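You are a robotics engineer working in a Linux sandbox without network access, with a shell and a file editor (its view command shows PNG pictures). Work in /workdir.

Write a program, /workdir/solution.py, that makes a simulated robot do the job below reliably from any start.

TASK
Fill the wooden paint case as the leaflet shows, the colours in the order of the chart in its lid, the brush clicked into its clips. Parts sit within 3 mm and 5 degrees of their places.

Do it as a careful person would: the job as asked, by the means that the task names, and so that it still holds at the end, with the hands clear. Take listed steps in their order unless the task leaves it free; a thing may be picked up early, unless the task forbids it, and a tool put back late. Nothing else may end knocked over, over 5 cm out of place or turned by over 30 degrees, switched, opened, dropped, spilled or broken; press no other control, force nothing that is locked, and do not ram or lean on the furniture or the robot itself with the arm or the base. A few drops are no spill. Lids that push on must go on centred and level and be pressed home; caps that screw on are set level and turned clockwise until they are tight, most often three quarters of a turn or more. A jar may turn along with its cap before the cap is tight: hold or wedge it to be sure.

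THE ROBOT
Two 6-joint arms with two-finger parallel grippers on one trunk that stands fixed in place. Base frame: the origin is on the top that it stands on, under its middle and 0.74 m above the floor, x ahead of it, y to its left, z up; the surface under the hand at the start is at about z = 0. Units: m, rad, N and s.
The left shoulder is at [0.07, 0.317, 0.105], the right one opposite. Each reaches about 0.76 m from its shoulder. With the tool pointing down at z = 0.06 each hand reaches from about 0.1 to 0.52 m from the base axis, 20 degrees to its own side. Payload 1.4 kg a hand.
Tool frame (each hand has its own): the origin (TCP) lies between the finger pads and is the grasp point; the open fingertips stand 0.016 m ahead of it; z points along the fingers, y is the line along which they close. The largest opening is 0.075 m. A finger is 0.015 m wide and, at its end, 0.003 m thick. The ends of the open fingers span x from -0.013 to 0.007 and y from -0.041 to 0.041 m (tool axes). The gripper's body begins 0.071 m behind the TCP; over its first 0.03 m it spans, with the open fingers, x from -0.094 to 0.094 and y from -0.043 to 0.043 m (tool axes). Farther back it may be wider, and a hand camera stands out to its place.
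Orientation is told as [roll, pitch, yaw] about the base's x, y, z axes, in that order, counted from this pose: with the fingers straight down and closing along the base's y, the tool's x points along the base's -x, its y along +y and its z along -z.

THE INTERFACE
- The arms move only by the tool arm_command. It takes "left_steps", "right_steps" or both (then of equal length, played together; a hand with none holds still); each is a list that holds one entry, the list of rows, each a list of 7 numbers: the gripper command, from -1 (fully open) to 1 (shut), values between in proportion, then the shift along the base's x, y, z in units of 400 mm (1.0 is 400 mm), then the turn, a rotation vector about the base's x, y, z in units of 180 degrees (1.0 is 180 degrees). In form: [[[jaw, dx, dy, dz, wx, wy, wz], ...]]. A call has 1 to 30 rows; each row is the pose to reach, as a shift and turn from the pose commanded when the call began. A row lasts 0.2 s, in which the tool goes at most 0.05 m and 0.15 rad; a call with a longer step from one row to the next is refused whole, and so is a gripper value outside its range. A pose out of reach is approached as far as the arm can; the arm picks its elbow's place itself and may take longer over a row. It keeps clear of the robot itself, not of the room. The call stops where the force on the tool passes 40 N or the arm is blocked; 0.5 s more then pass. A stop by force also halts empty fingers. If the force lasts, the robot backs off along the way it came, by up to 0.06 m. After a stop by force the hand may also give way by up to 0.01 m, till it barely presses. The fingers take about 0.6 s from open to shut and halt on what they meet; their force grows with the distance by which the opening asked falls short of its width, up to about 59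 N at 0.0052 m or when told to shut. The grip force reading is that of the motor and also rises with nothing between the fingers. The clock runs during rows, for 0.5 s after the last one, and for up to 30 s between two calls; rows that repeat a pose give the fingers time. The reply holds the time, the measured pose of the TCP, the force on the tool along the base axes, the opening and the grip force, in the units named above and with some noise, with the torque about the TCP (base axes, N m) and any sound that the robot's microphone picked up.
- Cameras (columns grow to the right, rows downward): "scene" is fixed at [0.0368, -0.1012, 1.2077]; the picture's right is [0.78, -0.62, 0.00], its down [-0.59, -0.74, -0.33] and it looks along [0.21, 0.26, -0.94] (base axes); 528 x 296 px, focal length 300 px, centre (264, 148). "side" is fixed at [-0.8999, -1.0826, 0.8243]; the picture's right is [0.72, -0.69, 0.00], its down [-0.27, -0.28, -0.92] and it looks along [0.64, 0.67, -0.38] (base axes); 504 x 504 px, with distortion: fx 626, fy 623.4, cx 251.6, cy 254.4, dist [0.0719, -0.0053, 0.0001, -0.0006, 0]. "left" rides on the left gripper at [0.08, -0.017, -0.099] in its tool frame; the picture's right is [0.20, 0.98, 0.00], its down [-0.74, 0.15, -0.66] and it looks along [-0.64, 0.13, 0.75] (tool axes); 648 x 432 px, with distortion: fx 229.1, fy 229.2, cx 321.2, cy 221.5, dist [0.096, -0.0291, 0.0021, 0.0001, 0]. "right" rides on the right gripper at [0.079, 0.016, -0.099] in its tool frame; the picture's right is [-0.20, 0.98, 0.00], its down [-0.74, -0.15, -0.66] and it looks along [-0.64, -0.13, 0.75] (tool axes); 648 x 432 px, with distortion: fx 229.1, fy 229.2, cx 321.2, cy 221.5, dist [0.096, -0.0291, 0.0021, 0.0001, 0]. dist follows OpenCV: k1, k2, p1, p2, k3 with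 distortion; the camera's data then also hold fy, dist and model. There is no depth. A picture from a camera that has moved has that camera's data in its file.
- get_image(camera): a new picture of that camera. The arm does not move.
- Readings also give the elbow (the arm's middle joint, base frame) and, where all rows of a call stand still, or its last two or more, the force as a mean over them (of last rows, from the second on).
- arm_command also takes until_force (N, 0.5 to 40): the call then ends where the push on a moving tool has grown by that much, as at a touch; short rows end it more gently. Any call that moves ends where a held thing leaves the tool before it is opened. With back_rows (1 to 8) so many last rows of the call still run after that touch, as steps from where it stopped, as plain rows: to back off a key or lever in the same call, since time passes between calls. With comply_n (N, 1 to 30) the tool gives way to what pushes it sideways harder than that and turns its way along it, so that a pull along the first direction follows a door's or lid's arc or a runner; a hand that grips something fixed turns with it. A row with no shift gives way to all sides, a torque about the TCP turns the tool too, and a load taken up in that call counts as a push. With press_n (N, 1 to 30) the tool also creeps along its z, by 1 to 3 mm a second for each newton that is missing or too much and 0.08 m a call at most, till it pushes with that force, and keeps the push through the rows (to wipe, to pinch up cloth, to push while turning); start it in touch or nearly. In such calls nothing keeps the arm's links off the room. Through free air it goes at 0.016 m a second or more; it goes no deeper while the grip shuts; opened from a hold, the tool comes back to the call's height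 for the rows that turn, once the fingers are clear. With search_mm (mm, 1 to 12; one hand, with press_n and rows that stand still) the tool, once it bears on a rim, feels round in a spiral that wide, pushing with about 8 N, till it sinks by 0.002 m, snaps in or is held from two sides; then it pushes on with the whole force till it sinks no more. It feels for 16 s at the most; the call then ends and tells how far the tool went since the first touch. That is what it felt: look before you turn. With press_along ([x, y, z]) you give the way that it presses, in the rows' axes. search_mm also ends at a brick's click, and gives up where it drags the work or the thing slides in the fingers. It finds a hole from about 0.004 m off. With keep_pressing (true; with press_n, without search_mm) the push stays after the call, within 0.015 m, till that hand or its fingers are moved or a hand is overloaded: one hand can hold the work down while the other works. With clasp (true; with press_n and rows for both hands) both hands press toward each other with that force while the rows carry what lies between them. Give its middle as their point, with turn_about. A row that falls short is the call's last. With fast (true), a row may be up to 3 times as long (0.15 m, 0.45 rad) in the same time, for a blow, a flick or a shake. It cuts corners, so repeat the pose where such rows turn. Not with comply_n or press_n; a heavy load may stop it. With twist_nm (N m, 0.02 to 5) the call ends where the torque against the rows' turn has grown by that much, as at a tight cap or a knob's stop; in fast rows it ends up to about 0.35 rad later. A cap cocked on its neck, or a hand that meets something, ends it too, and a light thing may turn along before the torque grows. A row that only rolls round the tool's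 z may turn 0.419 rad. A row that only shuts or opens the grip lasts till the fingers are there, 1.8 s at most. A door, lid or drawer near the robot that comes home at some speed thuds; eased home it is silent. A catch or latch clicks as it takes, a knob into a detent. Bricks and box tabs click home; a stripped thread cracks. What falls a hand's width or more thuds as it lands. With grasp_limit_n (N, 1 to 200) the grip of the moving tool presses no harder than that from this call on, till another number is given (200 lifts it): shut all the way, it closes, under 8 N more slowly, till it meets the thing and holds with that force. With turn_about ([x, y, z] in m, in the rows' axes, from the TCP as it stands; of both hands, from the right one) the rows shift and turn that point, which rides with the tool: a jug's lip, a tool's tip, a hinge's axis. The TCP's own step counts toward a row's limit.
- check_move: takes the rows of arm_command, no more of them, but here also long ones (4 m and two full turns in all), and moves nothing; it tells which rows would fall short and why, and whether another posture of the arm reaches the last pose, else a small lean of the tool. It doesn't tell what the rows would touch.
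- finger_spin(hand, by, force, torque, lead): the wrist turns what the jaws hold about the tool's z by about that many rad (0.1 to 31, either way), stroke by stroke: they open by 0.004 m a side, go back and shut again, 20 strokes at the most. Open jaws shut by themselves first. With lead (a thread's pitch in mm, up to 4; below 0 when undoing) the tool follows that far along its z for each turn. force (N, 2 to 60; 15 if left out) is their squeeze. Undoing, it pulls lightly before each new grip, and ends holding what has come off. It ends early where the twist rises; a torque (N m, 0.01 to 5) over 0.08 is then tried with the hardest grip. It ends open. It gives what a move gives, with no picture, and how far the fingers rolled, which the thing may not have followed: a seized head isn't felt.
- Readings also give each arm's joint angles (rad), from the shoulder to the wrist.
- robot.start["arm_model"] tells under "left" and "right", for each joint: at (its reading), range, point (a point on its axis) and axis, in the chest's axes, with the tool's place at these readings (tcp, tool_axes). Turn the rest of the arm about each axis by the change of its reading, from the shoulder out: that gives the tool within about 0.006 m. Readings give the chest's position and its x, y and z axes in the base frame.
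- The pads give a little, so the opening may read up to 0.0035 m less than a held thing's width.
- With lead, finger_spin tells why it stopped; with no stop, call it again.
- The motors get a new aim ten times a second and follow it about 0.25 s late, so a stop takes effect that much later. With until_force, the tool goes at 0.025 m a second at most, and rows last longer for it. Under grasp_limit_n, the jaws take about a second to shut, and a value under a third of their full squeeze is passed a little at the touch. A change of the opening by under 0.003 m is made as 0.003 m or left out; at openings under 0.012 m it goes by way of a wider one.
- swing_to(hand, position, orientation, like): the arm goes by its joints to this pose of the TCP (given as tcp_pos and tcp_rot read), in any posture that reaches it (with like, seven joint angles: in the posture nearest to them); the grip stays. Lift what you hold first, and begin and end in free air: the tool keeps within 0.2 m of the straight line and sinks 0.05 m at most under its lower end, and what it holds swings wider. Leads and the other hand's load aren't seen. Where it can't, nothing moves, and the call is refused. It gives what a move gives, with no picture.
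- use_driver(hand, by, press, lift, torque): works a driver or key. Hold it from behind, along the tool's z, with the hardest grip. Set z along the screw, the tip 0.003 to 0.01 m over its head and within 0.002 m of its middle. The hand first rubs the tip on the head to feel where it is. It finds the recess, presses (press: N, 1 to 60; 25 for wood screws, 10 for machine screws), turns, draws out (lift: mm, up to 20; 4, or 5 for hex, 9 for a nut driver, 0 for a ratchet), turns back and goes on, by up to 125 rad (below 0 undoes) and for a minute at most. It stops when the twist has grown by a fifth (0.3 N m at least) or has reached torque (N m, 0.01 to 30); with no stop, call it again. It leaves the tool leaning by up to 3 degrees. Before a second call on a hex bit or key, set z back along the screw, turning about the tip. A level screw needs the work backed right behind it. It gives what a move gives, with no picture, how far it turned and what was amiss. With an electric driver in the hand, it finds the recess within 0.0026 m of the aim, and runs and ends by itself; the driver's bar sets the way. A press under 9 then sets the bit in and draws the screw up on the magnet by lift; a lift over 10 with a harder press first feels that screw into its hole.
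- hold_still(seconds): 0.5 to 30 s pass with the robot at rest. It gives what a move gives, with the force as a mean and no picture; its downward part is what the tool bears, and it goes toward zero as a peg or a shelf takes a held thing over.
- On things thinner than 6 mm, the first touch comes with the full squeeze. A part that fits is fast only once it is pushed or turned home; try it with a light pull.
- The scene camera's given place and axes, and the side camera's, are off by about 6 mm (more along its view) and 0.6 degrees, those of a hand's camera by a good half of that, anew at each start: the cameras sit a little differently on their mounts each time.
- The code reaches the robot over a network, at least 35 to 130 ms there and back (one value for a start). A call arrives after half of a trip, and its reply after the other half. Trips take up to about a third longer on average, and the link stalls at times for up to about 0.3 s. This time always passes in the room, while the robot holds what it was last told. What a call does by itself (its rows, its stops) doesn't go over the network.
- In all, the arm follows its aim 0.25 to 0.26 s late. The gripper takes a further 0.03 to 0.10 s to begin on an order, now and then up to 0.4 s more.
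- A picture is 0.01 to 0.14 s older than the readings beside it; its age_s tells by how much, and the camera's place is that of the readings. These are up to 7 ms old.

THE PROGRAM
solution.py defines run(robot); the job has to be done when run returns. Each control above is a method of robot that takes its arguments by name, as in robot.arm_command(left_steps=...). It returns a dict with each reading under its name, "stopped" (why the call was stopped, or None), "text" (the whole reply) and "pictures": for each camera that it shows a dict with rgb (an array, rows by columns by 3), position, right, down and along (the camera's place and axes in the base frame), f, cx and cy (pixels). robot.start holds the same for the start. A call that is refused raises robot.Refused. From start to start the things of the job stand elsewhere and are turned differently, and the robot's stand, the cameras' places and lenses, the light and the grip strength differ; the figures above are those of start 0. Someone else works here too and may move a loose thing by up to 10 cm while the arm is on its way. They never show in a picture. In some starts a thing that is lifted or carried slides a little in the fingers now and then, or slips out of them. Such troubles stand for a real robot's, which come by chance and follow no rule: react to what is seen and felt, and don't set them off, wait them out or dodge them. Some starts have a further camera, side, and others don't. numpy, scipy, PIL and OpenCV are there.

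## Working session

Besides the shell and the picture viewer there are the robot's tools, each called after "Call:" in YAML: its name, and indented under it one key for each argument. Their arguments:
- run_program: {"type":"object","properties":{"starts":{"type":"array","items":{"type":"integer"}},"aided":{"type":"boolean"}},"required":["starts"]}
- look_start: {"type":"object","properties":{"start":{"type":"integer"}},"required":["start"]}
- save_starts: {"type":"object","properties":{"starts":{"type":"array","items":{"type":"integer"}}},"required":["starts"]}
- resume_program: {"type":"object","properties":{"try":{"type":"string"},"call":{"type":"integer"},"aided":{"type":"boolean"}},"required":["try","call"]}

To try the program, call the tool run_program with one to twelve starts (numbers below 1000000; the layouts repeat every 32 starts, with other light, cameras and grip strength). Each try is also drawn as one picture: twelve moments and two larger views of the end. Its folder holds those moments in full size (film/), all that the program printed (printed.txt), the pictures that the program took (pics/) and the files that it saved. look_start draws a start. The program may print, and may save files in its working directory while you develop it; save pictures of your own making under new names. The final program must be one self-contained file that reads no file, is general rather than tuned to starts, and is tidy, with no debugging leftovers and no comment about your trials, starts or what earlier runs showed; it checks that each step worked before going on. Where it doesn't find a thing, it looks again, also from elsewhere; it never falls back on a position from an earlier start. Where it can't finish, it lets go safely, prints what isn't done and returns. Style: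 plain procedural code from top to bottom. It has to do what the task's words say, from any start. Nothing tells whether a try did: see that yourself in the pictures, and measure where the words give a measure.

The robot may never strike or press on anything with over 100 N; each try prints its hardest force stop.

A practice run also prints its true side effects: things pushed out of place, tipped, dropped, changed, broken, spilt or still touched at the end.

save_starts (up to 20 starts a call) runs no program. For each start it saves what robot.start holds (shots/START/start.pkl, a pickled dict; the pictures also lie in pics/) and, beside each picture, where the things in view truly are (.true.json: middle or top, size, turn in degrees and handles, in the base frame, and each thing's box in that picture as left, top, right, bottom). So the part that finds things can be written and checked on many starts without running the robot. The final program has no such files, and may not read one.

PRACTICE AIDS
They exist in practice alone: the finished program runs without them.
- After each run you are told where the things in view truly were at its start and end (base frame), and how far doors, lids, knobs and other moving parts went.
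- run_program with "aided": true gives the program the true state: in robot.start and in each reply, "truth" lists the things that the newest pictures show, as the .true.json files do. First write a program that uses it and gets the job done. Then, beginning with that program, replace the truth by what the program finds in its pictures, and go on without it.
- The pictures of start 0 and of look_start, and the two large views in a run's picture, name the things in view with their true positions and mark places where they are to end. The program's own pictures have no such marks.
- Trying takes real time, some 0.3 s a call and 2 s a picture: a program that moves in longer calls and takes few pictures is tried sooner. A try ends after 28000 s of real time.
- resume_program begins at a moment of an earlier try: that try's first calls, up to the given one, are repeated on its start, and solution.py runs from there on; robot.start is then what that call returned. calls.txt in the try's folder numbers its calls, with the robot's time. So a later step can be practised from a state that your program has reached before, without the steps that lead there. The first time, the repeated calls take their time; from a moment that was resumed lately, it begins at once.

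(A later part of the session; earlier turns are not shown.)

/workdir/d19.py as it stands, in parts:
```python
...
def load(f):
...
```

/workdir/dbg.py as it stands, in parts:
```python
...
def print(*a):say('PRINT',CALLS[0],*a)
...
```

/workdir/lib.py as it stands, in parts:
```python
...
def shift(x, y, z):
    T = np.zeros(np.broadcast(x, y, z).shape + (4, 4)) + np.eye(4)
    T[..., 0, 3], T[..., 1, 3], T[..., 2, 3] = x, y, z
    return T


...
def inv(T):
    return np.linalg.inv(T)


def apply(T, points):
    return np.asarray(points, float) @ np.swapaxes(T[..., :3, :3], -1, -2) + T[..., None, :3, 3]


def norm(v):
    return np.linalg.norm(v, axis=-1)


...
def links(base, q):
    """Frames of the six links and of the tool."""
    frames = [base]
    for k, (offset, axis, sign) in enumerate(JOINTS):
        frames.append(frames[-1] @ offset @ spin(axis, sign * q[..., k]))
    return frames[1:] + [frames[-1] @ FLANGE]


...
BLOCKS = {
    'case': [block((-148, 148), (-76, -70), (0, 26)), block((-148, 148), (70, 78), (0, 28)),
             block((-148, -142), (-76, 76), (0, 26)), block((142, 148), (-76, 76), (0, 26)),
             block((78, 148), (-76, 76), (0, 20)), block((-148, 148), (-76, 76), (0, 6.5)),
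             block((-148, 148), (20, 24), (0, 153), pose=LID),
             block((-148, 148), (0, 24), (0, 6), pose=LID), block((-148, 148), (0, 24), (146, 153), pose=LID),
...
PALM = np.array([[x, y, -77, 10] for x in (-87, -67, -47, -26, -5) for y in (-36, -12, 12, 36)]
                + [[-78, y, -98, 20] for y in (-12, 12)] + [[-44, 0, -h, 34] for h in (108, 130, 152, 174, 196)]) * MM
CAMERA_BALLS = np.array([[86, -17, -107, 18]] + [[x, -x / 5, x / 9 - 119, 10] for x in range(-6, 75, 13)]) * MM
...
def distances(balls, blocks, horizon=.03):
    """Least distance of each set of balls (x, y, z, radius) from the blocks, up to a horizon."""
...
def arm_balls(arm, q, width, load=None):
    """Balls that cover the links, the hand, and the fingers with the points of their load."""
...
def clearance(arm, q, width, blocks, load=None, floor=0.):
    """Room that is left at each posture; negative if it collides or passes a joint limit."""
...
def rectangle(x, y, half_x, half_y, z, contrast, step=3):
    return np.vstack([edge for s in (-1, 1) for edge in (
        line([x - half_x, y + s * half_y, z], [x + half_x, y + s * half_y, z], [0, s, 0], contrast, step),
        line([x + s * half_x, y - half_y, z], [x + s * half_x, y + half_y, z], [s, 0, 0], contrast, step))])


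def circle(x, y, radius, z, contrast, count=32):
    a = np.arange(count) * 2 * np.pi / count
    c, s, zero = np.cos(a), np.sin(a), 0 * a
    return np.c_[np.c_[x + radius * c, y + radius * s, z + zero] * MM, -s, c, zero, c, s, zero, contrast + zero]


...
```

```bash
cd /workdir; cat > r2.py <<'E'
from lib import *
import pickle,re
np.set_printoptions(precision=2,suppress=True,linewidth=170)
good,bad=pickle.load(open('selfcol.pkl','rb'))
for n,side in(('left',1),('right',-1)):
    arm=Bag(name=n,side=side,base=shift(.06,.3*side,0),cal=np.zeros(30),way=0)
    B=np.array(bad[n]);c=clearance(arm,B,.075,BLOCKS['stand'],floor=-1)
    for q,x in sorted(zip(B.tolist(),c),key=lambda e:-e[1])[:45]:
        q=np.array(q);body,hand,tips=arm_balls(arm,q[None],np.array([.075]))
        T=links(arm.base,q)[-1]
        D=[[distances(b,[bl],.2)[0]*1e3 for bl in BLOCKS['stand']] for b in(body[:,4:],hand[:,:27],hand[:,27:],tips)]
        D=np.array(D);k=np.unravel_index(D.argmin(),D.shape)
        own=[(norm(body[0,:4,None,:3]-b[0,None,:,:3])-body[0,:4,None,3]-b[0,None,:,3]).min()*1e3 for b in(hand[:,:27],hand[:,27:],tips)]
        print(n,q,(T[:3,3]*1e3).round(),'c%.0f'%(x*1e3),['body','palm','cam','tips'][k[0]],k[1],'%.0f'%D.min(),np.round(own))
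E
python3 r2.py
```

```text
left [ 1.66 -0.06  2.24  1.33 -0.15  0.53] [  3. 414.  72.] c30 tips 4 43 [85. 24. 74.]
left [-0.84 -0.04  2.54  1.02  0.73 -1.82] [55. 92. 47.] c30 tips 0 38 [ 99. 142. 119.]
left [-2.37 -0.1   1.5   1.4  -0.24  0.26] [-94.  81. 235.] c30 tips 1 41 [167.  78. 165.]
left [ 0.83  0.15  2.3   1.33 -0.59 -1.4 ] [ 97. 425.  30.] c29 tips 2 29 [ 92. 119.  83.]
left [ 0.72  0.12  2.29  1.27 -0.32  0.66] [ 94. 433.  51.] c27 tips 2 27 [89. 45. 78.]
left [ 0.52  0.02  2.34  1.25 -0.39 -1.03] [142. 380.  31.] c26 tips 2 26 [ 91. 107.  81.]
left [ 1.32 -0.31  2.36  1.35 -0.35 -0.59] [ 50. 393.  75.] c25 cam 4 25 [72. 36. 65.]
left [ 1.02 -0.29  2.52  1.14 -0.25  1.69] [ 56. 455.  36.] c23 tips 4 23 [ 93. 133. 104.]
left [-0.13 -0.5   2.39  1.25 -0.03  1.91] [224. 325.  77.] c23 tips 4 29 [ 91. 141.  84.]
left [-0.83  0.05  2.47  1.24 -0.36  1.03] [182. 305.  41.] c22 tips 4 22 [83. 80. 77.]
left [-0.7  -0.1   2.37  1.2   0.34 -0.31] [100. 178.  55.] c19 tips 2 19 [100.  36.  98.]
left [ 2.15  0.36  2.19  1.32 -0.06 -0.86] [ 16. 409.  22.] c17 tips 2 17 [91. 97. 76.]
left [ 2.2  -0.58  2.55  1.22  0.69 -1.5 ] [106. 474. 112.] c17 tips 4 17 [ 83. 113.  92.]
left [ 2.01 -0.19  2.39  1.2   0.15  0.02] [ 39. 401.  49.] c17 tips 2 17 [104.   5. 109.]
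left [-1.01  0.22  2.31  1.26 -0.68 -0.38] [194. 260.  51.] c17 cam 4 17 [100.  25.  99.]
left [ 1.53 -0.6   2.47  1.1  -0.1   0.87] [ 15. 437.  69.] c16 tips 4 27 [102.  72.  99.]
left [ 0.09 -0.3   2.43  1.32  0.09 -1.19] [158. 253.  58.] c16 tips 4 16 [ 75. 100.  68.]
left [ 0.35 -0.22  2.4   1.16 -0.14  0.34] [152. 373.  48.] c16 cam 4 16 [103.  16. 102.]
left [ 0.61 -0.06  2.37  1.2   0.45  0.18] [181. 305.  51.] c16 cam 4 18 [106.   4. 106.]
left [ 0.89 -0.26  2.5   1.26  0.64 -1.57] [239. 306.  85.] c15 tips 4 15 [ 85. 118.  88.]
left [ 0.49 -0.37  2.49  1.33 -0.6   1.28] [ 83. 458.  99.] c15 tips 4 15 [ 80. 103.  75.]
left [ 0.03 -0.19  2.58  1.26  0.65 -0.7 ] [124. 179.  77.] c15 tips 4 15 [73. 67. 70.]
left [ 1.28 -0.06  2.34  1.24  0.63  0.29] [175. 381.  69.] c15 cam 4 23 [102.   3. 102.]
left [ 1.66 -0.42  2.52  1.15  0.45 -0.4 ] [140. 397.  64.] c15 tips 4 15 [92. 40. 95.]
left [ 1.25 -0.63  2.76  0.86  0.64 -1.25] [223. 369.  56.] c15 tips 2 15 [ 81. 115. 124.]
left [ 0.73 -0.51  2.62  1.09  0.82  1.28] [201. 302.  43.] c15 cam 4 15 [ 84. 114. 105.]
left [ 0.45 -0.64  2.57  1.3  -0.73 -1.98] [124. 421.  60.] c14 tips 4 16 [ 74. 116.  74.]
left [ 0.42 -0.21  2.56  1.23  0.52 -1.18] [182. 226.  61.] c13 tips 4 13 [81. 98. 80.]
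left [-1.13 -0.66  2.45  1.29 -0.2  -1.72] [107. 176.  74.] c13 tips 4 19 [ 87. 120.  82.]
left [ 0.96 -0.25  2.43  1.34 -0.15  1.06] [ 57. 404.  61.] c13 tips 4 13 [70. 76. 60.]
left [ 2.08 -0.66  2.63  1.08  0.58 -0.58] [114. 431.  71.] c12 tips 4 12 [84. 57. 99.]
left [ 1.32 -0.5   2.49  1.21  0.28 -0.85] [160. 377.  70.] c12 tips 4 12 [83. 89. 77.]
left [-0.94 -0.11  2.4   1.47  0.36 -1.43] [ 31. 172.  79.] c12 tips 4 12 [ 65. 102.  56.]
left [ 1.42 -0.15  2.53  1.25  0.68 -1.7 ] [214. 395.  73.] c12 tips 4 12 [ 83. 121.  87.]
left [-0.44 -0.68  2.33  1.16 -0.29 -0.06] [203. 282. 115.] c11 cam 4 20 [115.  18. 119.]
left [ 0.73 -0.4   2.39  1.18 -0.85 -0.72] [ 82. 462.  99.] c11 cam 4 11 [98. 74. 92.]
left [ 1.91 -0.17  2.29  1.38  0.64  0.58] [100. 424.  93.] c11 cam 4 26 [81. -1. 75.]
left [-0.14 -0.4   2.48  1.24 -0.32 -1.38] [169. 295.  42.] c11 tips 4 11 [ 89. 110.  87.]
left [ 1.5  -0.7   2.34  1.23 -0.05  0.22] [ 50. 423. 108.] c11 cam 4 30 [100.   2.  99.]
left [ 0.16 -0.69  2.42  1.39 -0.46 -1.81] [171. 355.  88.] c10 tips 4 10 [ 75. 112.  67.]
left [ 1.19  0.09  2.29  1.4  -0.18 -0.25] [ 72. 381.  65.] c10 tips 4 24 [79. -2. 74.]
left [ 0.17 -0.57  2.46  1.32  0.15 -1.3 ] [171. 251.  78.] c10 tips 4 10 [ 77. 102.  72.]
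left [ 1.21 -0.72  2.52  1.21 -0.6  -1.53] [ 51. 439.  72.] c10 tips 4 16 [ 87. 115.  93.]
left [ 2.08 -0.72  2.33  1.31  0.89  0.39] [117. 441. 158.] c9 cam 4 34 [96. -3. 96.]
left [-0.72 -0.3   2.4   1.43  0.08 -1.29] [ 86. 202.  72.] c9 tips 4 9 [64. 95. 56.]
right [-0.89 -0.04  2.3   1.34 -0.05 -1.33] [ 110. -417.   47.] c30 tips 3 37 [ 88. 114.  79.]
right [-2.03 -0.33  2.33  1.36  0.27  1.76] [  -3. -423.   66.] c30 tips 5 41 [ 87. 126.  78.]
right [ 1.1  -0.17  2.33  1.29 -0.04  1.19] [  73. -167.   57.] c30 tips 3 39 [ 88. 115.  79.]
right [-1.35  0.29  2.1   1.48 -0.16 -1.59] [  74. -443.   37.] c30 tips 3 37 [ 92. 135.  77.]
right [-1.15  0.03  2.44  1.27 -0.36  0.94] [ 177. -338.   50.] c27 tips 5 27 [79. 95. 71.]
right [-0.5   0.33  2.24  1.37  0.04 -1.18] [ 128. -392.   27.] c26 tips 3 26 [83. 99. 70.]
right [ 0.88  0.22  2.33  1.24 -0.48  0.68] [  52. -151.   48.] c25 tips 3 25 [91. 83. 82.]
right [-1.86 -0.    2.3   1.36 -0.12  0.83] [  80. -411.   61.] c24 tips 5 24 [74. 87. 60.]
right [-1.29 -0.26  2.45  1.17  0.19 -1.32] [  26. -442.   45.] c23 tips 3 23 [100. 119. 100.]
right [-0.39 -0.43  2.76  0.94  0.86 -0.88] [  78. -468.   68.] c21 tips 3 21 [ 79.  53. 108.]
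right [-1.95 -0.48  2.74  0.78 -0.71  0.74] [ 141. -452.   47.] c20 tips 3 20 [ 87.  80. 136.]
right [ 0.43 -0.42  2.32  1.27 -0.88 -0.46] [ 120. -146.  128.] c20 cam 5 24 [99.  8. 97.]
right [-0.4  -0.42  2.34  1.2  -0.36 -0.22] [ 196. -302.   86.] c19 cam 5 25 [108.   7. 107.]
right [ 1.3  -0.42  2.38  1.33  0.03  0.42] [  71. -215.   76.] c19 tips 5 19 [74. 25. 69.]
right [-0.5  -0.25  2.39  1.28  0.32 -0.4 ] [ 107. -404.   73.] c18 tips 5 22 [82.  6. 77.]
right [-0.27  0.17  2.34  1.31  0.25  0.71] [ 131. -334.   36.] c18 tips 5 18 [78. 61. 68.]
right [-1.7  -0.32  2.34  1.29 -0.37 -0.48] [  88. -412.   77.] c18 cam 5 22 [87.  6. 82.]
right [-1.67 -0.53  2.53  1.13 -0.56 -1.52] [  97. -440.   47.] c18 tips 3 18 [ 93. 127. 107.]
right [-2.18 -0.27  2.39  1.35 -0.35 -0.73] [  38. -382.   66.] c17 cam 5 17 [68. 19. 59.]
right [-0.05 -0.41  2.33  1.42 -0.3  -1.49] [ 171. -298.   79.] c17 tips 5 17 [ 74. 106.  64.]
right [ 1.14 -0.47  2.52  0.73 -0.8  -0.38] [ 39. -92.  77.] c17 cam 5 17 [117.  90. 146.]
right [ 1.01 -0.6   2.48  1.19 -0.18  1.4 ] [  67. -151.   76.] c16 tips 5 31 [ 93. 118.  96.]
right [-0.13 -0.48  2.48  1.25  0.2   1.45] [ 173. -305.   48.] c16 tips 5 16 [ 88. 111.  86.]
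right [-1.64 -0.59  2.72  1.01 -0.76  0.45] [ 184. -381.   63.] c16 tips 5 16 [ 78.  42. 112.]
right [ 1.3  -0.36  2.52  0.78 -0.66 -0.54] [  26. -111.   43.] c16 cam 5 16 [114.  96. 143.]
right [ 0.44 -0.62  2.32  1.18  0.36  0.09] [ 204. -293.  113.] c15 cam 5 22 [114.  17. 116.]
right [ 1.32 -0.57  2.34  1.15  0.89  0.16] [ 213. -209.  148.] c15 cam 5 15 [114.  25. 119.]
right [-0.24 -0.41  2.76  1.04 -0.81  0.54] [ 142. -180.   60.] c14 tips 5 14 [ 72.  44. 104.]
right [ 0.1  -0.6   2.71  1.22  0.88 -1.02] [ 135. -445.  104.] c14 tips 5 14 [66. 65. 76.]
right [ 0.23 -0.19  2.44  1.4   0.34 -1.03] [ 153. -372.   78.] c14 tips 5 14 [62. 75. 52.]
right [-1.74 -0.5   2.34  1.37 -0.52 -0.79] [  98. -404.   97.] c14 cam 5 14 [71. 21. 61.]
right [-0.51 -0.16  2.42  1.06 -0.85 -0.85] [ 231. -278.   54.] c14 cam 5 14 [111.  82. 106.]
right [-0.5  -0.28  2.52  1.23  0.61 -1.65] [ 102. -474.   79.] c14 tips 5 14 [ 86. 123.  90.]
right [-0.98 -0.62  2.46  1.44 -0.67  0.97] [ 208. -284.  135.] c13 tips 5 13 [60. 85. 53.]
right [ 1.57 -0.66  2.79  0.88  0.77 -0.61] [ 194. -214.   56.] c13 tips 3 19 [ 78.  44. 125.]
right [ 0.67 -0.5   2.35  1.1   0.1  -0.03] [ 187. -222.   83.] c12 cam 5 12 [118.  25. 129.]
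right [-0.9  -0.45  2.37  1.26  0.4   0.32] [  86. -415.   85.] c12 cam 5 12 [93. 17. 92.]
right [-0.62 -0.23  2.36  1.39 -0.31  0.56] [ 169. -287.   88.] c12 tips 5 12 [64. 53. 53.]
right [ 0.94 -0.62  2.41  1.36  0.32  1.56] [ 137. -213.   79.] c12 tips 5 12 [ 79. 108.  72.]
right [-0.34 -0.46  2.72  0.91  0.88 -0.43] [  94. -460.   68.] c11 cam 5 11 [ 84.  31. 123.]
right [ 0.28 -0.13  2.36  1.14  0.84  0.5 ] [ 217. -368.   77.] c11 cam 5 11 [108.  59. 105.]
right [ 0.55 -0.51  2.3   1.45 -0.22 -0.79] [ 131. -248.  101.] c11 tips 5 11 [58. 23. 44.]
right [-0.45 -0.22  2.36  1.12 -0.7  -0.3 ] [ 222. -270.   77.] c10 cam 5 10 [114.  22. 115.]
right [-0.83 -0.39  2.43  1.42 -0.37  1.3 ] [ 193. -299.   93.] c10 tips 5 10 [69. 98. 61.]
right [-1.36 -0.19  2.42  1.45 -0.56 -1.86] [ 130. -376.   51.] c10 tips 5 10 [ 69. 108.  60.]
```

```bash
cd /workdir; cat > r3.py <<'E'
from lib import *
import pickle,re
import matplotlib;matplotlib.use('Agg');import matplotlib.pyplot as plt
np.set_printoptions(precision=2,suppress=True,linewidth=170)
good,bad=pickle.load(open('selfcol.pkl','rb'))
fig,ax=plt.subplots(2,3,figsize=(18,11));ax=ax.ravel()
for n,side in(('left',1),('right',-1)):
    arm=Bag(name=n,side=side,base=shift(.06,.3*side,0),cal=np.zeros(30),way=0)
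    for Q,col,s in((np.array(good[n]),'g',2),(np.array(bad[n]),'r',12)):
        F=links(arm.base,Q);T=F[-1]
        mast=norm(T[:,:2,3])<.17
        for k,p in enumerate(([0,0,0],[-.044,0,-.05],[-.044,0,-.1],[.08,-.017*side,-.1])):
            X=apply(T,[p])[:,0];r=norm(X[:,:2]-arm.base[:2,3])
            ax[k].scatter(r[~mast],X[~mast,2],c=col,s=s);ax[k].set_title(str(p))
        X=apply(T,[[-.044,0,-.05]])[:,0]
        ax[4].scatter(X[mast,0],X[mast,1]*side,c=col,s=s)
        ax[5].scatter(Q[~mast,2],Q[~mast,3],c=col,s=s)
plt.tight_layout();plt.savefig('v/a.png',dpi=70)
E
python3 r3.py
```

```text
Traceback (most recent call last):
  File "/workdir/r3.py", line 3, in <module>
    import matplotlib;matplotlib.use('Agg');import matplotlib.pyplot as plt
    ^^^^^^^^^^^^^^^^^
ModuleNotFoundError: No module named 'matplotlib'
```

View /workdir/v/a.png

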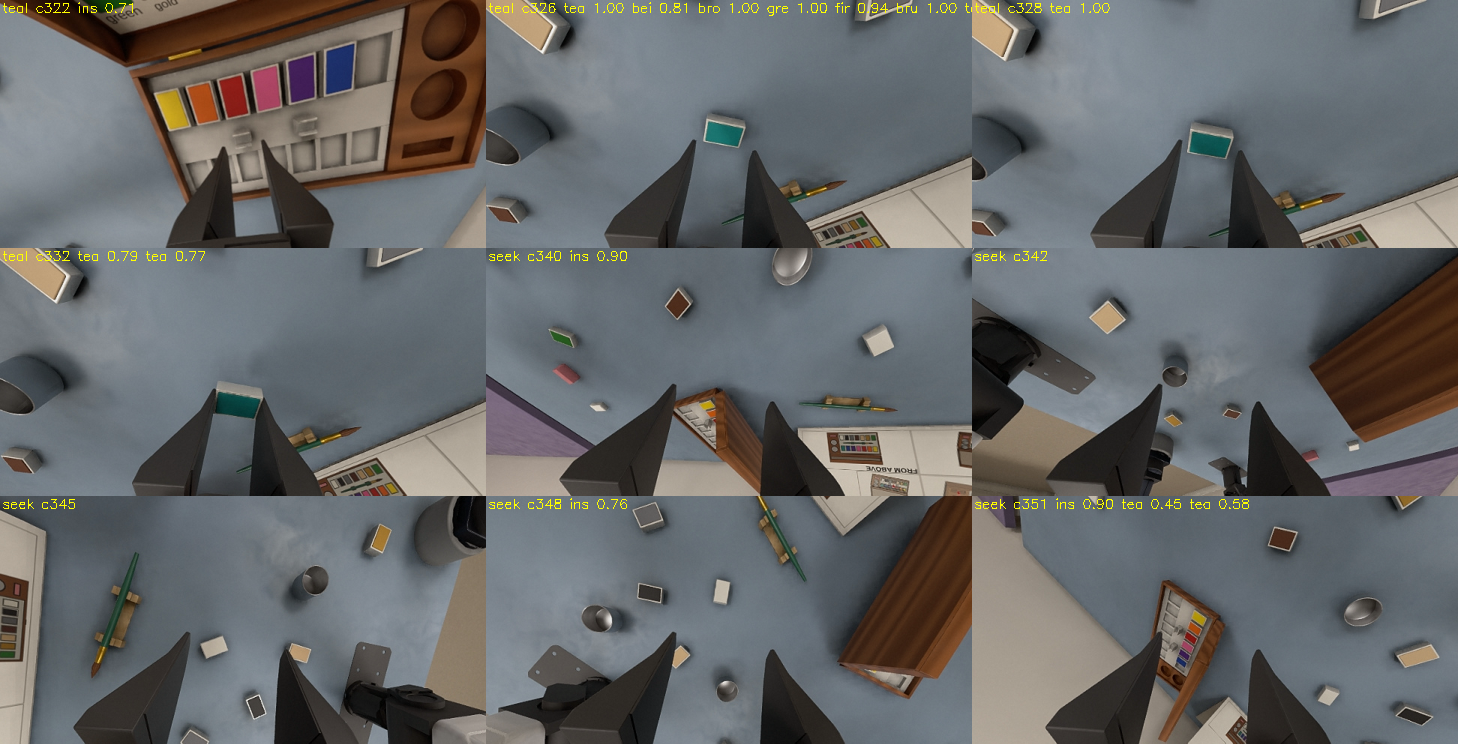

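```bash
cd /workdir; cat > r3.py <<'E'
from lib import *
import pickle,re
np.set_printoptions(precision=2,suppress=True,linewidth=170)
good,bad=pickle.load(open('selfcol.pkl','rb'))
im=np.full((2*400,4*400,3),255,np.uint8)
def sc(k,x,y,col,s,xr,yr):
    for a,b in zip(x,y):
        u,v=(a-xr[0])/(xr[1]-xr[0])*400,400-(b-yr[0])/(yr[1]-yr[0])*400
        if 0<=u<400 and 0<=v<400:cv2.circle(im,(int(u)+400*(k%4),int(v)+400*(k//4)),s,col,-1)
for which,col,s in((good,(0,160,0),1),(bad,(0,0,255),2)):
  for n,side in(('left',1),('right',-1)):
    arm=Bag(name=n,side=side,base=shift(.06,.3*side,0),cal=np.zeros(30),way=0)
    Q=np.array(which[n]);F=links(arm.base,Q);T=F[-1]
    mast=norm(T[:,:2,3])<.17
    for k,p in enumerate(([0,0,0],[-.044,0,0],[-.044,0,-.05],[-.044,0,-.1],[.08,-.017*side,-.1])):
        X=apply(T,[p])[:,0];r=norm(X[:,:2]-arm.base[:2,3])
        sc(k,r[~mast],X[~mast,2],col,s,(0,.3),(0,.3))
    X=apply(T,[[-.044,0,-.05]])[:,0]
    sc(5,X[mast,0],X[mast,1]*side,col,s,(-.1,.2),(-.1,.2))
    sc(6,Q[~mast,2],Q[~mast,3],col,s,(1.5,3),(.1,1.6))
    X=apply(T,[[-.02,0,-.02]])[:,0];sc(7,X[~mast,0]-.06,X[~mast,1]*side-.3,col,s,(-.2,.2),(-.2,.2))
for k in range(8):cv2.rectangle(im,(400*(k%4),400*(k//4)),(400*(k%4)+400,400*(k//4)+400),0,1)
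cv2.imwrite('v/a.png',im)
E
python3 r3.py
```

```text
(no output)
```

View /workdir/v/a.png

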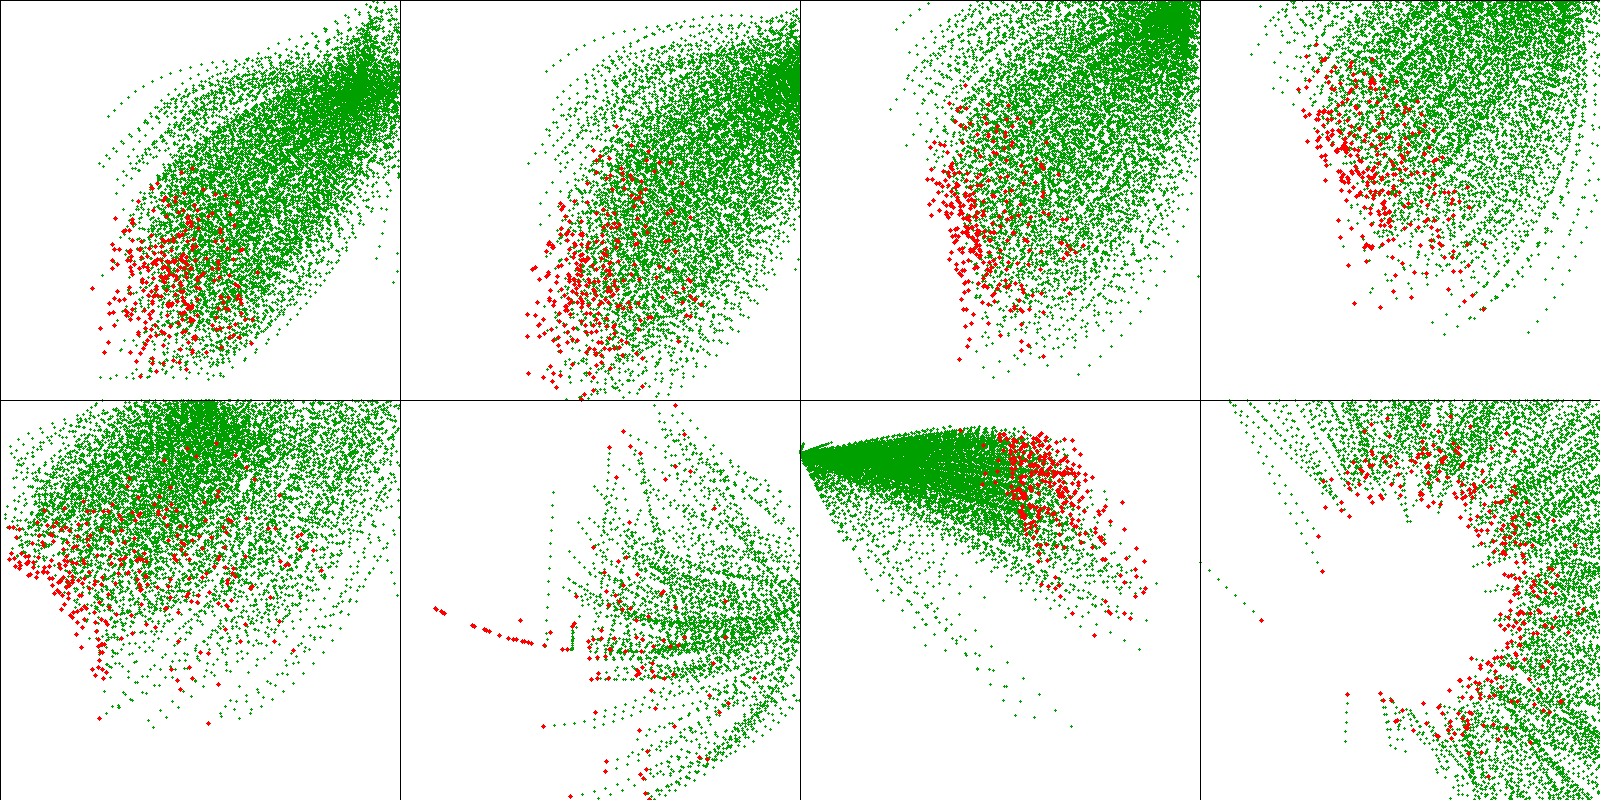

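```bash
cd /workdir; cat > r4.py <<'E'
from lib import *
import pickle,re,glob,json
from scipy.optimize import minimize
np.set_printoptions(precision=2,suppress=True,linewidth=170)
good,bad=pickle.load(open('selfcol.pkl','rb'))
data=[]
for which,lab in((good,0),(bad,1)):
  for n,side in(('left',1),('right',-1)):
    arm=Bag(name=n,side=side,base=shift(.06,.3*side,0),cal=np.zeros(30),way=0)
    Q=np.array(which[n]);T=links(arm.base,Q)[-1]
    keep=(norm(T[:,:2,3])>.19)&(norm((T-arm.base)[:,:2,3])<.26)&(T[:,2,3]<.22);Q=Q[keep]
    body,hand,tips=arm_balls(arm,Q,np.full(len(Q),.075))
    L=links(arm.base,Q)
    def loc(b):return np.concatenate([apply(inv(L[0]),b[...,:3])+[0,0,.105],b[...,3:]],-1)
    data.append((np.full(len(Q),lab),loc(hand[:,:27]),loc(hand[:,27:]),loc(tips[:,::3]),Q,body))
y=np.concatenate([d[0] for d in data]);P,C,Tp,Q,body=[np.concatenate([d[k] for d in data]) for k in(1,2,3,4,5)]
print(len(y),y.sum())
def cyl(b,cx,R,H):
    s=np.hypot(b[...,0]-cx,b[...,1])-R;u=b[...,2]-H
    return (np.hypot(np.maximum(s,0),np.maximum(u,0))+np.minimum(np.maximum(s,u),0)-b[...,3]).min(-1)
def score(p):
    cx,R,H,mc,mt=p*1e-3
    return np.minimum.reduce([cyl(P,cx,R,H),cyl(C,cx,R,H)-mc,cyl(Tp,cx,R,H)-mt])
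def loss(p):
    s=score(p)/.003
    return (np.logaddexp(0,np.where(y,s,-s)).clip(0,8)*np.where(y,10,1)).sum()
r=minimize(loss,[10,60,150,0,0],method='Nelder-Mead',options=dict(maxfev=300,initial_simplex=np.vstack([[10,60,150,0,0],np.array([10,60,150,0,0])+np.eye(5)*15])));print(r.x,r.fun)
s=score(r.x)*1e3;print('bad',np.percentile(s[y==1],[0,5,25,50,75,90,95,99,100]));print('good',np.percentile(s[y==0],[0,1,5,10,25,50]))
k=np.argsort(-s*y)[:12];print(np.c_[Q[k],s[k]])
R=[]
for f in glob.glob('shots/*/pics/*scene*.true.json'):
    for t in json.load(open(f))['things']:R.append(min(np.hypot(t['centre'][0]-.06,abs(t['centre'][1])-.3),9))
print(np.sort(R)[:30])
E
python3 r4.py
```

```text
7369 286
[ 35.52  46.15 173.83  -6.6   -6.65] 3446.970014780092
bad [-34.36 -27.48 -19.59 -11.98  -3.52   5.55  13.57  23.35  36.91]
good [-31.89 -15.54  -4.11   3.97  23.54  53.56]
[[ 1.77 -0.09  2.66  0.8   0.82 -1.01 36.91]
 [-1.35  0.29  2.1   1.48 -0.16 -1.59 28.54]
 [ 0.83  0.15  2.3   1.33 -0.59 -1.4  24.09]
 [ 0.92 -0.08  2.39  1.16 -0.01  1.34 23.21]
 [ 1.76  0.41  2.19  1.28  0.3  -0.33 21.84]
 [ 0.72  0.12  2.29  1.27 -0.32  0.66 20.85]
 [ 1.71 -0.1   2.35  1.11  0.82 -0.3  19.84]
 [-1.56  0.31  2.19  1.43  0.37  0.61 19.6 ]
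 [-1.6  -0.33  2.26  1.41 -0.67 -0.21 19.06]
 [-1.47 -0.43  2.29  1.34  0.35 -0.   16.72]
 [-1.95 -0.48  2.74  0.78 -0.71  0.74 16.51]
 [ 0.52  0.02  2.34  1.25 -0.39 -1.03 16.32]]
[0.08 0.09 0.1  0.1  0.1  0.1  0.1  0.1  0.11 0.11 0.11 0.11 0.11 0.11 0.12 0.12 0.12 0.12 0.12 0.12 0.13 0.13 0.13 0.13 0.14 0.14 0.14 0.14 0.14 0.14]
```

```bash
cd /workdir; cat > r4.py <<'E'
from lib import *
import pickle,re,glob,json
from scipy.optimize import minimize
np.set_printoptions(precision=2,suppress=True,linewidth=170)
good,bad=pickle.load(open('selfcol.pkl','rb'))
data=[]
for which,lab in((good,0),(bad,1)):
  for n,side in(('left',1),('right',-1)):
    arm=Bag(name=n,side=side,base=shift(.06,.3*side,0),cal=np.zeros(30),way=0)
    Q=np.array(which[n]);T=links(arm.base,Q)[-1]
    keep=(norm(T[:,:2,3])>.19)&(norm((T-arm.base)[:,:2,3])<.22)&(T[:,2,3]<.2);Q=Q[keep]
    if not lab:Q=Q[::2]
    body,hand,tips=arm_balls(arm,Q,np.full(len(Q),.075))
    B=np.concatenate([hand,tips[:,::4]],1)-[.06,.3*side,0,0]
    L=links(np.eye(4),Q)
    data.append((np.full(len(Q),lab),B,apply(inv(L[0]),B[...,:3]),apply(inv(L[1]),B[...,:3]),Q))
y,B,B0,B1,Q=[np.concatenate([d[k] for d in data]) for k in range(5)]
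B,B0,B1=np.float32(B*1e3),np.float32(B0*1e3),np.float32(B1*1e3);rad=B[...,3]
print(len(y),y.sum())
cam=np.zeros(B.shape[1]);cam[len(PALM):len(PALM)+len(CAMERA_BALLS)]=1
def box(b,c,h):
    d=np.abs(b-np.float32(c))-np.float32(h);return norm(np.maximum(d,0))+np.minimum(d.max(-1),0)
def parts(p):
    return np.array([(d-rad-cam*p[9]).min(-1) for d in(box(B[...,:3],[0,0,0],[35,100,p[0]])-p[1],box(B0,[p[2],0,-20],[p[3],p[4],p[5]])-p[6],box(B1,[p[7],0,130],[0,0,130])-p[8])])
def loss(p):
    s=parts(p).min(0)/3
    return (np.logaddexp(0,np.where(y,s,-s)).clip(0,8)*np.where(y,5,1)).sum()
x0=np.array([50,15,15,25,25,40,30,0,45,0.])
for it in range(2):
    r=minimize(loss,x0,method='Nelder-Mead',options=dict(maxfev=500,initial_simplex=np.vstack([x0,x0+np.eye(10)*12])));print(r.x,r.fun);x0=r.x
s=parts(r.x).min(0);print('bad',np.percentile(s[y==1],[0,5,25,50,75,90,95,99,100]));print('good',np.percentile(s[y==0],[0,1,5,10,25,50]))
print(np.bincount(parts(r.x).argmin(0)[y==1]))
k=np.argsort(-s*y)[:12];print(np.c_[Q[k],s[k]])
E
time python3 r4.py
```

```text
2623 286
[ 52.22  13.26 -34.31  45.56  -6.86  33.23  71.52 -41.65  95.14 -19.52] 489.7076826281359
[ 52.71  13.16 -32.2   34.71 -12.71  27.24  82.45 -42.25  96.32 -20.17] 488.2718468851359
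bad [-35.53 -20.41 -12.83  -9.28  -6.13  -3.75  -2.1    3.57  26.55]
good [-25.05  -7.07   0.28   5.62  20.04  41.62]
[ 44 145  97]
[[ 1.71 -0.1   2.35  1.11  0.82 -0.3  26.55]
 [-0.13 -0.5   2.39  1.25 -0.03  1.91 16.73]
 [ 2.07 -0.84  2.72  0.8   0.4  -0.6   8.05]
 [ 1.78 -0.27  2.42  1.39  0.54 -0.42  2.78]
 [-0.83  0.05  2.47  1.24 -0.36  1.03  1.32]
 [ 0.02 -0.54  2.44  1.29  0.35 -0.72  1.3 ]
 [-1.95 -0.48  2.74  0.78 -0.71  0.74  0.4 ]
 [ 1.77 -0.09  2.66  0.8   0.82 -1.01  0.33]
 [ 0.67 -0.45  2.23  1.14  0.1  -0.03 17.82]
 [-2.1  -0.24  2.19  1.47 -0.4  -0.31  1.81]
 [-0.83 -0.25  1.99  1.41 -0.37  1.3  99.59]
 [-0.83 -0.29  2.12  1.41 -0.37  1.3  69.49]]
real	0m47.750s
user	0m47.657s
sys	0m0.070s
```

```bash
cd /workdir; python3 - <<'E'
s=open('r4.py').read()
i=s.index('def parts')
s=s[:i]+'''
def parts(p):
    return np.array([(d-rad).min(-1) for d in(box(B[...,:3],[0,0,0],[p[0],p[1],p[2]]),
        box(B0,[p[3],0,p[4]],[0,0,0])-p[5]-cam*p[7],box(B1,[0,0,195],[0,0,70])-p[6]-cam*p[7])])
def loss(p):
    s=parts(p).min(0)/3
    return (np.logaddexp(0,np.where(y,s,-s)).clip(0,8)*np.where(y,7,1)).sum()
x0=np.array([48,113,65,10,0,80,50,-15.])
for it in range(2):
    r=minimize(loss,x0,method='Nelder-Mead',options=dict(maxfev=400,initial_simplex=np.vstack([x0,x0+np.eye(8)*10])));print(r.x,r.fun);x0=r.x
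s=parts(r.x).min(0);print('bad',np.percentile(s[y==1],[0,5,25,50,75,90,95,99,100]));print('good',np.percentile(s[y==0],[0,1,5,10,25,50]))
print(np.bincount(parts(r.x).argmin(0)[y==1]))
for which,lab in((good,0),(bad,1)):
  S=[]
  for n,side in(('left',1),('right',-1)):
    arm=Bag(name=n,side=side,base=shift(.06,.3*side,0),cal=np.zeros(30),way=0)
    Q=np.array(which[n]);T=links(arm.base,Q)[-1];Q=Q[(norm(T[:,:2,3])<.17)&(T[:,0,3]>0)&(norm((T-arm.base)[:,:2,3])>.2)]
    S+=list(clearance(arm,Q,.075,BLOCKS['stand'][:2],floor=-1)*1e3)
  print(lab,len(S),np.percentile(S,[0,5,25,50,75,90,95,100]))
'''
open('r5.py','w').write(s)
E
time python3 r5.py
```

```text
2623 286
[ 48.73 117.24  63.09   4.94   8.85  77.89  59.53 -15.99] 671.0165035739482
[ 48.23 117.65  63.25   4.98   8.86  77.86  59.53 -16.  ] 670.8969757479863
bad [-36.56 -21.41 -14.85 -10.86  -6.88  -3.6   -1.45   4.81  34.57]
good [-21.52  -9.76  -1.47   3.16  16.94  38.19]
[ 52 216  18]
0 3201 [-79.24 -55.81 -15.81  13.2   30.    30.    30.    30.  ]
1 83 [-76.36 -65.93 -50.21 -38.06 -25.49 -13.32  -7.13  30.  ]
real	0m37.209s
user	0m37.063s
sys	0m0.159s
```

```bash
cd /workdir
grep -h "out of reach" runs/016_start{1,13}/log.txt | cut -c1-330 | head -12; grep -n "no free way" runs/016_start13/log.txt | head -5; grep -n -B3 -A3 "no free way" runs/016_start13/log.txt | head -40 | cut -c1-200; cat fake.py; cat q6.py
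```

```text
   !! 146 None ["left hand out of reach, approached as far as the arm can: row 3 (row 3: the arm would meet the robot's body; short by 0.006 m and 0.0 rad)", 'left hand out of reach, approached as far as the arm can']
   !! 147 None ["left hand out of reach, approached as far as the arm can: row 1 (row 1: the arm would meet the robot's body; short by 0.004 m and 0.017 rad)"]
   !! 148 None ["left hand out of reach, approached as far as the arm can: row 1 (row 1: the arm would meet the robot's body; short by 0.004 m and 0.017 rad)"]
   !! 152 None ["left hand out of reach, approached as far as the arm can: row 1 (row 1: the arm would meet the robot's body; short by 0.004 m and 0.0 rad)"]
   !! 176 None ['left hand out of reach, approached as far as the arm can: row 2 (row 2: joint 4 at its end (1 is at the shoulder); short by 0.006 m and 0.017 rad)']
   !! 236 None ['left hand out of reach, approached as far as the arm can: row 15 (row 15: joint 4 at its end (1 is at the shoulder); short by 0.006 m and 0.035 rad)']
   !! 399 None ["left hand out of reach, approached as far as the arm can: row 18 (row 18: the arm would meet the robot's body; short by 0.007 m and 0.087 rad)", 'stops so far: 1']
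   !! 591 None ['left hand out of reach, approached as far as the arm can: row 19 (row 19: joint 4 at its end (1 is at the shoulder); short by 0.017 m and 0.035 rad)', 'stops so far: 1']
   !! 682 None ['left hand out of reach, approached as far as the arm can: row 4 (row 4: joint 4 at its end (1 is at the shoulder); short by 0.015 m and 0.035 rad)', 'stops so far: 1']
   !! 772 None ["left hand out of reach, approached as far as the arm can: row 16 (row 16: the arm can't take that pose from this posture; short by 0.02 m and 0.07 rad)", 'stops so far: 1']
   !! 869 None ['left hand out of reach, approached as far as the arm can: row 13 (row 13: joint 4 at its end (1 is at the shoulder); short by 0.008 m and 0.035 rad)', 'stops so far: 1']
   !! 873 None ['left hand out of reach, approached as far as the arm can: row 5 (row 5: joint 4 at its end (1 is at the shoulder); short by 0.009 m and 0.035 rad)', 'stops so far: 1']
251:PRINT 460 no free way for the right arm
253:PRINT 461 no free way for the right arm
255:PRINT 462 no free way for the right arm
257:PRINT 463 no free way for the right arm
259:PRINT 464 no free way for the right arm
248-   c460 loc insert (0.91, 0.59) [0.1 0.3 0.1 0.0 -0.1 -0.0] 
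249-   c460 seat gold True 1.00/1.00 [-0.1 -0.0 0.4 -0.5 -0.1] 1.00/1.00 [-0.1 -0.1 0.5 -1.0 -0.3] TRUE [120.1 76.8 -1.5]
250-beige call 460 ('right', 3.9, 'w', 36, 'lean', 40, '') 0.1s
251:PRINT 460 no free way for the right arm
252-beige call 461 ('right', 3.9, 'w', 36, 'lean', 40, '') 0.1s
253:PRINT 461 no free way for the right arm
254-beige call 462 ('right', 3.9, 'w', 36, 'lean', 40, '') 0.1s
255:PRINT 462 no free way for the right arm
256-beige call 463 ('right', 3.9, 'w', 36, 'lean', 40, '') 0.1s
257:PRINT 463 no free way for the right arm
258-beige call 464 ('right', 3.9, 'w', 36, 'lean', 40, '') 0.1s
259:PRINT 464 no free way for the right arm
260-beige call 465 ('right', 3.9, 'w', 36, 'lean', 40, '') 0.1s
261-   c468 loc beige (0.83, 1.0) [-1.0 0.5 0.6 -0.1 -0.1 0.1] 
262-   c471 loc beige (0.83, 1.0) [0.6 1.0 0.3 -0.2 -0.0 0.1] 
263-   c475 load [0.82, 0.82]  [0.9 -0.0 0.5 0.1 -1.6 -0.2] w35.1 F [0.8 -0.1 -0.7]
264:PRINT 475 no free way for the right arm
265-   c478 load [0.71, 0.71]  [0.8 0.0 0.5 -0.1 -0.9 0.1] w35.1 F [0.3 -0.2 -0.4]
266-   c484 loc beige (0.83, 1.0) [-0.3 -0.4 0.6 -0.1 -0.1 -0.4] 
267-brown call 484 ('right', 2.1, 'w', 36, 'lean', 24, '') 0.1s
--
324-   c608 loc black (1.0, 1.0) [0.1 0.0 -0.3 0.1 -0.4 -0.1] 
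325-   c610 loc black (1.0, 1.0) [0.1 0.3 0.7 0.2 0.2 -0.4] 
326-   c614 load [1.0, 1.0]  [-0.6 0.0 -0.4 -0.1 -0.8 0.1] w35.1 F [-0.6 -0.8 0.2]
327:PRINT 614 no free way for the right arm
328:PRINT 615 no free way for the right arm
329:PRINT 615 no free way for the right arm
330-   c617 load [0.93, 0.89]  [-0.5 -0.0 -0.4 0.0 -0.8 -0.0] w35.1 F [-2.9 -0.2 -0.1]
331-   c617 loc insert (0.9, 0.33) [-0.2 -0.5 -0.4 0.4 -0.3 0.1] rel [-1.8 1.8 35.9 7.7 0.6 -0.1]
332-   c623 load [0.79, 0.79]  [-0.6 -0.0 -0.6 0.2 -3.1 -0.2] w35.1 F [1.8 -0.1 0.3]
# kinematic stand-in for the robot, for catching programming errors
import pickle,sys,time,numpy as np
import solution as L
class Robot:
    class Refused(Exception):pass
    def __init__(s,n):
        s.start=pickle.load(open(f'shots/{n}/start.pkl','rb'));s.T={h:L.read_tool(s.start,h) for h in('left','right')};s.E={h:L.inv(s.T[h])@L.camera_pose(s.start['pictures'][h]) for h in s.T};s.t=0
    def rep(s):
        r=dict(s.start,clock=s.t)
        for h,T in s.T.items():r[h+'_tcp_pos']=T[:3,3];r[h+'_tcp_rot']=L.Rotation.from_matrix((T@L.DOWN)[:3,:3]).as_euler('xyz')
        return r
    def swing_to(s,hand,position,orientation):s.T[hand]=L.read_tool({'a_tcp_pos':position,'a_tcp_rot':orientation},'a');return s.rep()
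    def hold_still(s,seconds):return s.rep()
    def arm_command(s,**k):
        for h in s.T:
            if h+'_steps' in k:
                r=np.array(k[h+'_steps'][0]);M=L.motion(np.c_[r[:,1:4]*.4,r[:,4:]*np.pi]);d=L.twist(L.inv(np.vstack([np.eye(4)[None],M[:-1]]))@M)
                assert L.norm(d[:,:3]).max()<.05 and L.norm(d[:,3:]).max()<.15 and len(r)<=30
                T=s.T[h].copy();T[:3,:3]=M[-1,:3,:3]@T[:3,:3];T[:3,3]+=M[-1,:3,3];s.T[h]=T;s.t+=.2*len(r)+.5
        return s.rep()
    def get_image(s,camera):
        p=dict(s.start['pictures'][camera])
        if camera in s.T:T=s.T[camera]@s.E[camera];p.update(position=T[:3,3],right=T[:3,0],down=T[:3,1],along=T[:3,2])
        return {'pictures':{camera:p}}
t=time.time();L.run(Robot(int(sys.argv[1])));print(time.time()-t)
from q0 import *
import re
restore('runs/016_start13/survey.pkl')
ims=[]
for run in ('016_start13','016_start1'):
    L=open(f'runs/{run}/log.txt').read()
    ok={int(c):n for c,n in re.findall(r'c(\d+) IN (\w+) \[.*\] ok',L) if n in CHART}
    for e in fits(run,ok):
        v=e[0];n=ok[e[2]];I=[x for x in e[3] if x[0]=='insert'][-1][3];g,tight=e[3][0][2:4];loose=e[3][1][3]
        H=I@SEATS[n].home
        S=min(HALF_TURNS,key=lambda S:norm(twist(inv(H)@g@S)[3:]))
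        E=edges_of('pan',H);s=in_sight(v,apply(v.pose@H,E[:,:3]),[])
        f=fit_edges(v,H,E[s],spread_of(3,3,5,2))
        print(e[2],n.ljust(7),'eye',inv(H)[:3,3]*1e3,'anchor',mmdeg(inv(H)@g@S)[:5],'tight',mmdeg(inv(H)@tight@S)[:5],'free',mmdeg(inv(H)@f.pose)[:5],s.sum(),len(s))
        e[3][:]=[(n,'pan',H,H,1,1)]
        if run=='016_start13' and len(ims)<8:ims.append(draw(e,(255,150,375,245),3))
show(ims,4)
```

```bash
cd /workdir; python3 q6.py 2>&1 | cut -c1-200; grep -c "out of reach" runs/016_start13/log.txt;  grep -n "MISSED\|NO WAY\|PRINT" runs/016_start13/log.txt | cut -c1-120 | head -50
```

```text
163 yellow  eye [-99.7  15.9 113.8] anchor [ 1.   0.5  0.4 -0.2 -1.2] tight [-0.1  0.5 -0.5 -0.2  0.4] free [-0.2  0.7 -0.4 -1.   0.6] 35 60
189 orange  eye [-111.4   15.6  103.2] anchor [-0.7  0.5  0.6  0.1  0.5] tight [-0.7  0.3  0.8 -0.1  0.9] free [-1.4  0.5  1.3 -1.1  1.4] 35 60
210 red     eye [-122.9   14.8   89.1] anchor [-1.4  0.   0.7 -0.3  0.7] tight [-1.3  0.   1.1 -0.1  0.6] free [ 0.1 -0.3  0.4 -0.   0.1] 29 60
239 pink    eye [-128.1  -15.    63.4] anchor [ 0.4 -0.   2.8  0.  -1.4] tight [-0.3 -0.1  1.2  0.1 -1. ] free [ 1.1 -0.3  0.7  0.3 -1.2] 31 60
259 purple  eye [-126.1  -14.4   66.7] anchor [0.1 0.4 0.3 0.  0.9] tight [ 1.6  0.3  1.   0.2 -3.4] free [ 0.3 -0.   1.5  0.3 -3.3] 29 60
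299 blue    eye [-135.    17.3   61.6] anchor [-1.1  1.   1.5 -0.3  4.3] tight [-1.   1.1  1.3 -0.3  4. ] free [ 0.8  2.6  5.6 -0.1 10. ] 35 60
431 green   eye [-83.9  16.2 128.4] anchor [-0.1  0.1  0.9 -0.4  0.1] tight [-0.2  0.2  0.5 -0.4  0.2] free [ 1.1  0.3 -0.8 -0.6 -0.9] 42 72
456 gold    eye [-103.    15.5  113.5] anchor [-1.2 -0.5  1.5 -0.7 -1.4] tight [-1.5 -0.4  1.4 -0.4 -0.2] free [-0.2 -0.6  0.2 -0.1 -0.7] 31 60
534 brown   eye [-125.3   15.6   87.5] anchor [-1.  -0.1  2.4 -0.7 -0.8] tight [-1.6  0.1  1.3 -0.6 -0. ] free [-0.6  0.2  0.8 -0.8 -0.3] 31 60
579 grey    eye [-124.4   15.1   87.5] anchor [-2.9  0.1  0.8 -0.5  0.7] tight [-2.3  0.1  1.7 -0.4  0.7] free [-1.6  0.1  1.3 -1.3  0.5] 33 60
700 black   eye [-134.1   14.2   69.5] anchor [-1.7 -0.5  2.3 -0.4 -0.1] tight [-1.7 -0.3  2.4 -0.   0.1] free [ 0.6  0.6  1.5  0.6 -0.3] 30 60
92 yellow  eye [-104.4  -16.1  100.4] anchor [-0.8 -0.2  0.4 -0.2  1.6] tight [-1.2  0.   0.8 -0.2  2. ] free [-1.7 -0.   1.2  1.   2.1] 30 60
113 orange  eye [-76.4 -15.7 124.5] anchor [ 0.1 -0.1  0.5 -0.2  1.6] tight [ 0.5 -0.4  0.2 -0.3  0.6] free [ 1.9 -0.4 -1.3 -0.3 -0.7] 44 72
133 red     eye [-124.2  -17.2   68.7] anchor [-1.7 -0.1  0.2 -0.   1.6] tight [-1.  -0.1  0.9  0.1  0.7] free [ 0.5 -0.4  1.9 -0.  -4.6] 30 60
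368 teal    eye [-77.9 -16.1 123.1] anchor [-1.  -0.4 -0.5 -0.1  1.1] tight [ 0.6 -0.7 -0.1 -0.2 -0. ] free [ 1.9 -0.6 -1.5  0.3 -1.1] 47 72
388 green   eye [-77.3 -18.1 121.7] anchor [ 0.  -0.5  0.3  0.3  0.7] tight [ 0.6 -0.8  0.1  0.3 -0. ] free [ 2.  -0.8 -1.4  0.4 -1.4] 46 72
1074 pink    eye [  18.  -100.6  107.3] anchor [ 0.3 -1.   1.5 -3.3  0.4] tight [ 0.5 -1.3  1.7 -4.1  0.4] free [ 0.6 -1.6  1.9 -4.3  0.5] 32 64
1205 purple  eye [ 17.4 -98.6 109. ] anchor [ 0.1 -0.8  1.5 -4.9  0.2] tight [ 0.3 -0.7  2.  -5.7 -0. ] free [ 0.4 -1.2  2.3 -5.8 -0.2] 29 64
0
29:   c97 IN yellow [5.5 7.4 1.1] MISSED
36:   c109 IN yellow [4.7 7.1 1.6] MISSED
43:   c119 IN yellow [3.6 7.1 1.3] MISSED
50:   c128 IN yellow [3.2 7.2 0.7] MISSED
51:   NO WAY IN
156:PRINT 333 the left arm was stopped: stopped in row 7 (left hand): the held thing left the tool; the commanded pose i
157:   NO WAY IN
158:PRINT 336 the teal has slipped out
179:PRINT 360 the teal cannot be found
199:PRINT 383 the teal cannot be found
219:PRINT 406 the teal cannot be found
251:PRINT 460 no free way for the right arm
253:PRINT 461 no free way for the right arm
255:PRINT 462 no free way for the right arm
257:PRINT 463 no free way for the right arm
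259:PRINT 464 no free way for the right arm
264:PRINT 475 no free way for the right arm
281:   c511 IN brown [1.7 7.2 0.6] MISSED
288:   c521 IN brown [2.3 7.2 0.9] MISSED
327:PRINT 614 no free way for the right arm
328:PRINT 615 no free way for the right arm
329:PRINT 615 no free way for the right arm
340:   c635 IN black [2.8 7.9 1.9] MISSED
349:   c647 IN black [4.3 7.7 1.4] MISSED
356:   c660 IN black [3.2 8.2 2.4] MISSED
357:   NO WAY IN
389:   c727 IN white [2.9 7.4 6.0] MISSED
402:   c756 IN white [3.3 6.6 4.4] MISSED
414:PRINT 778 the right arm was stopped: stopped in row 30 (right hand): the arm was blocked (hand on something outside)
417:   NO WAY IN
418:PRINT 780 there is nowhere to set the white down
419:   NO WAY IN
420:PRINT 780 there is nowhere to set the white down
421:   NO WAY IN
422:PRINT 780 there is nowhere to set the white down
423:   NO WAY IN
424:PRINT 780 there is nowhere to set the white down
425:   NO WAY IN
426:PRINT 780 there is nowhere to set the white down
427:PRINT 780 there is nowhere to set the white down
428:PRINT 780 there is nowhere to set the white down
429:PRINT 780 there is nowhere to set the white down
430:PRINT 780 there is nowhere to set the white down
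431:PRINT 780 there is nowhere to set the white down
432:PRINT 780 there is nowhere to set the white down
433:PRINT 780 there is nowhere to set the white down
434:PRINT 780 there is nowhere to set the white down
435:PRINT 780 there is nowhere to set the white down
436:PRINT 780 there is nowhere to set the white down
437:PRINT 780 there is nowhere to set the white down
```

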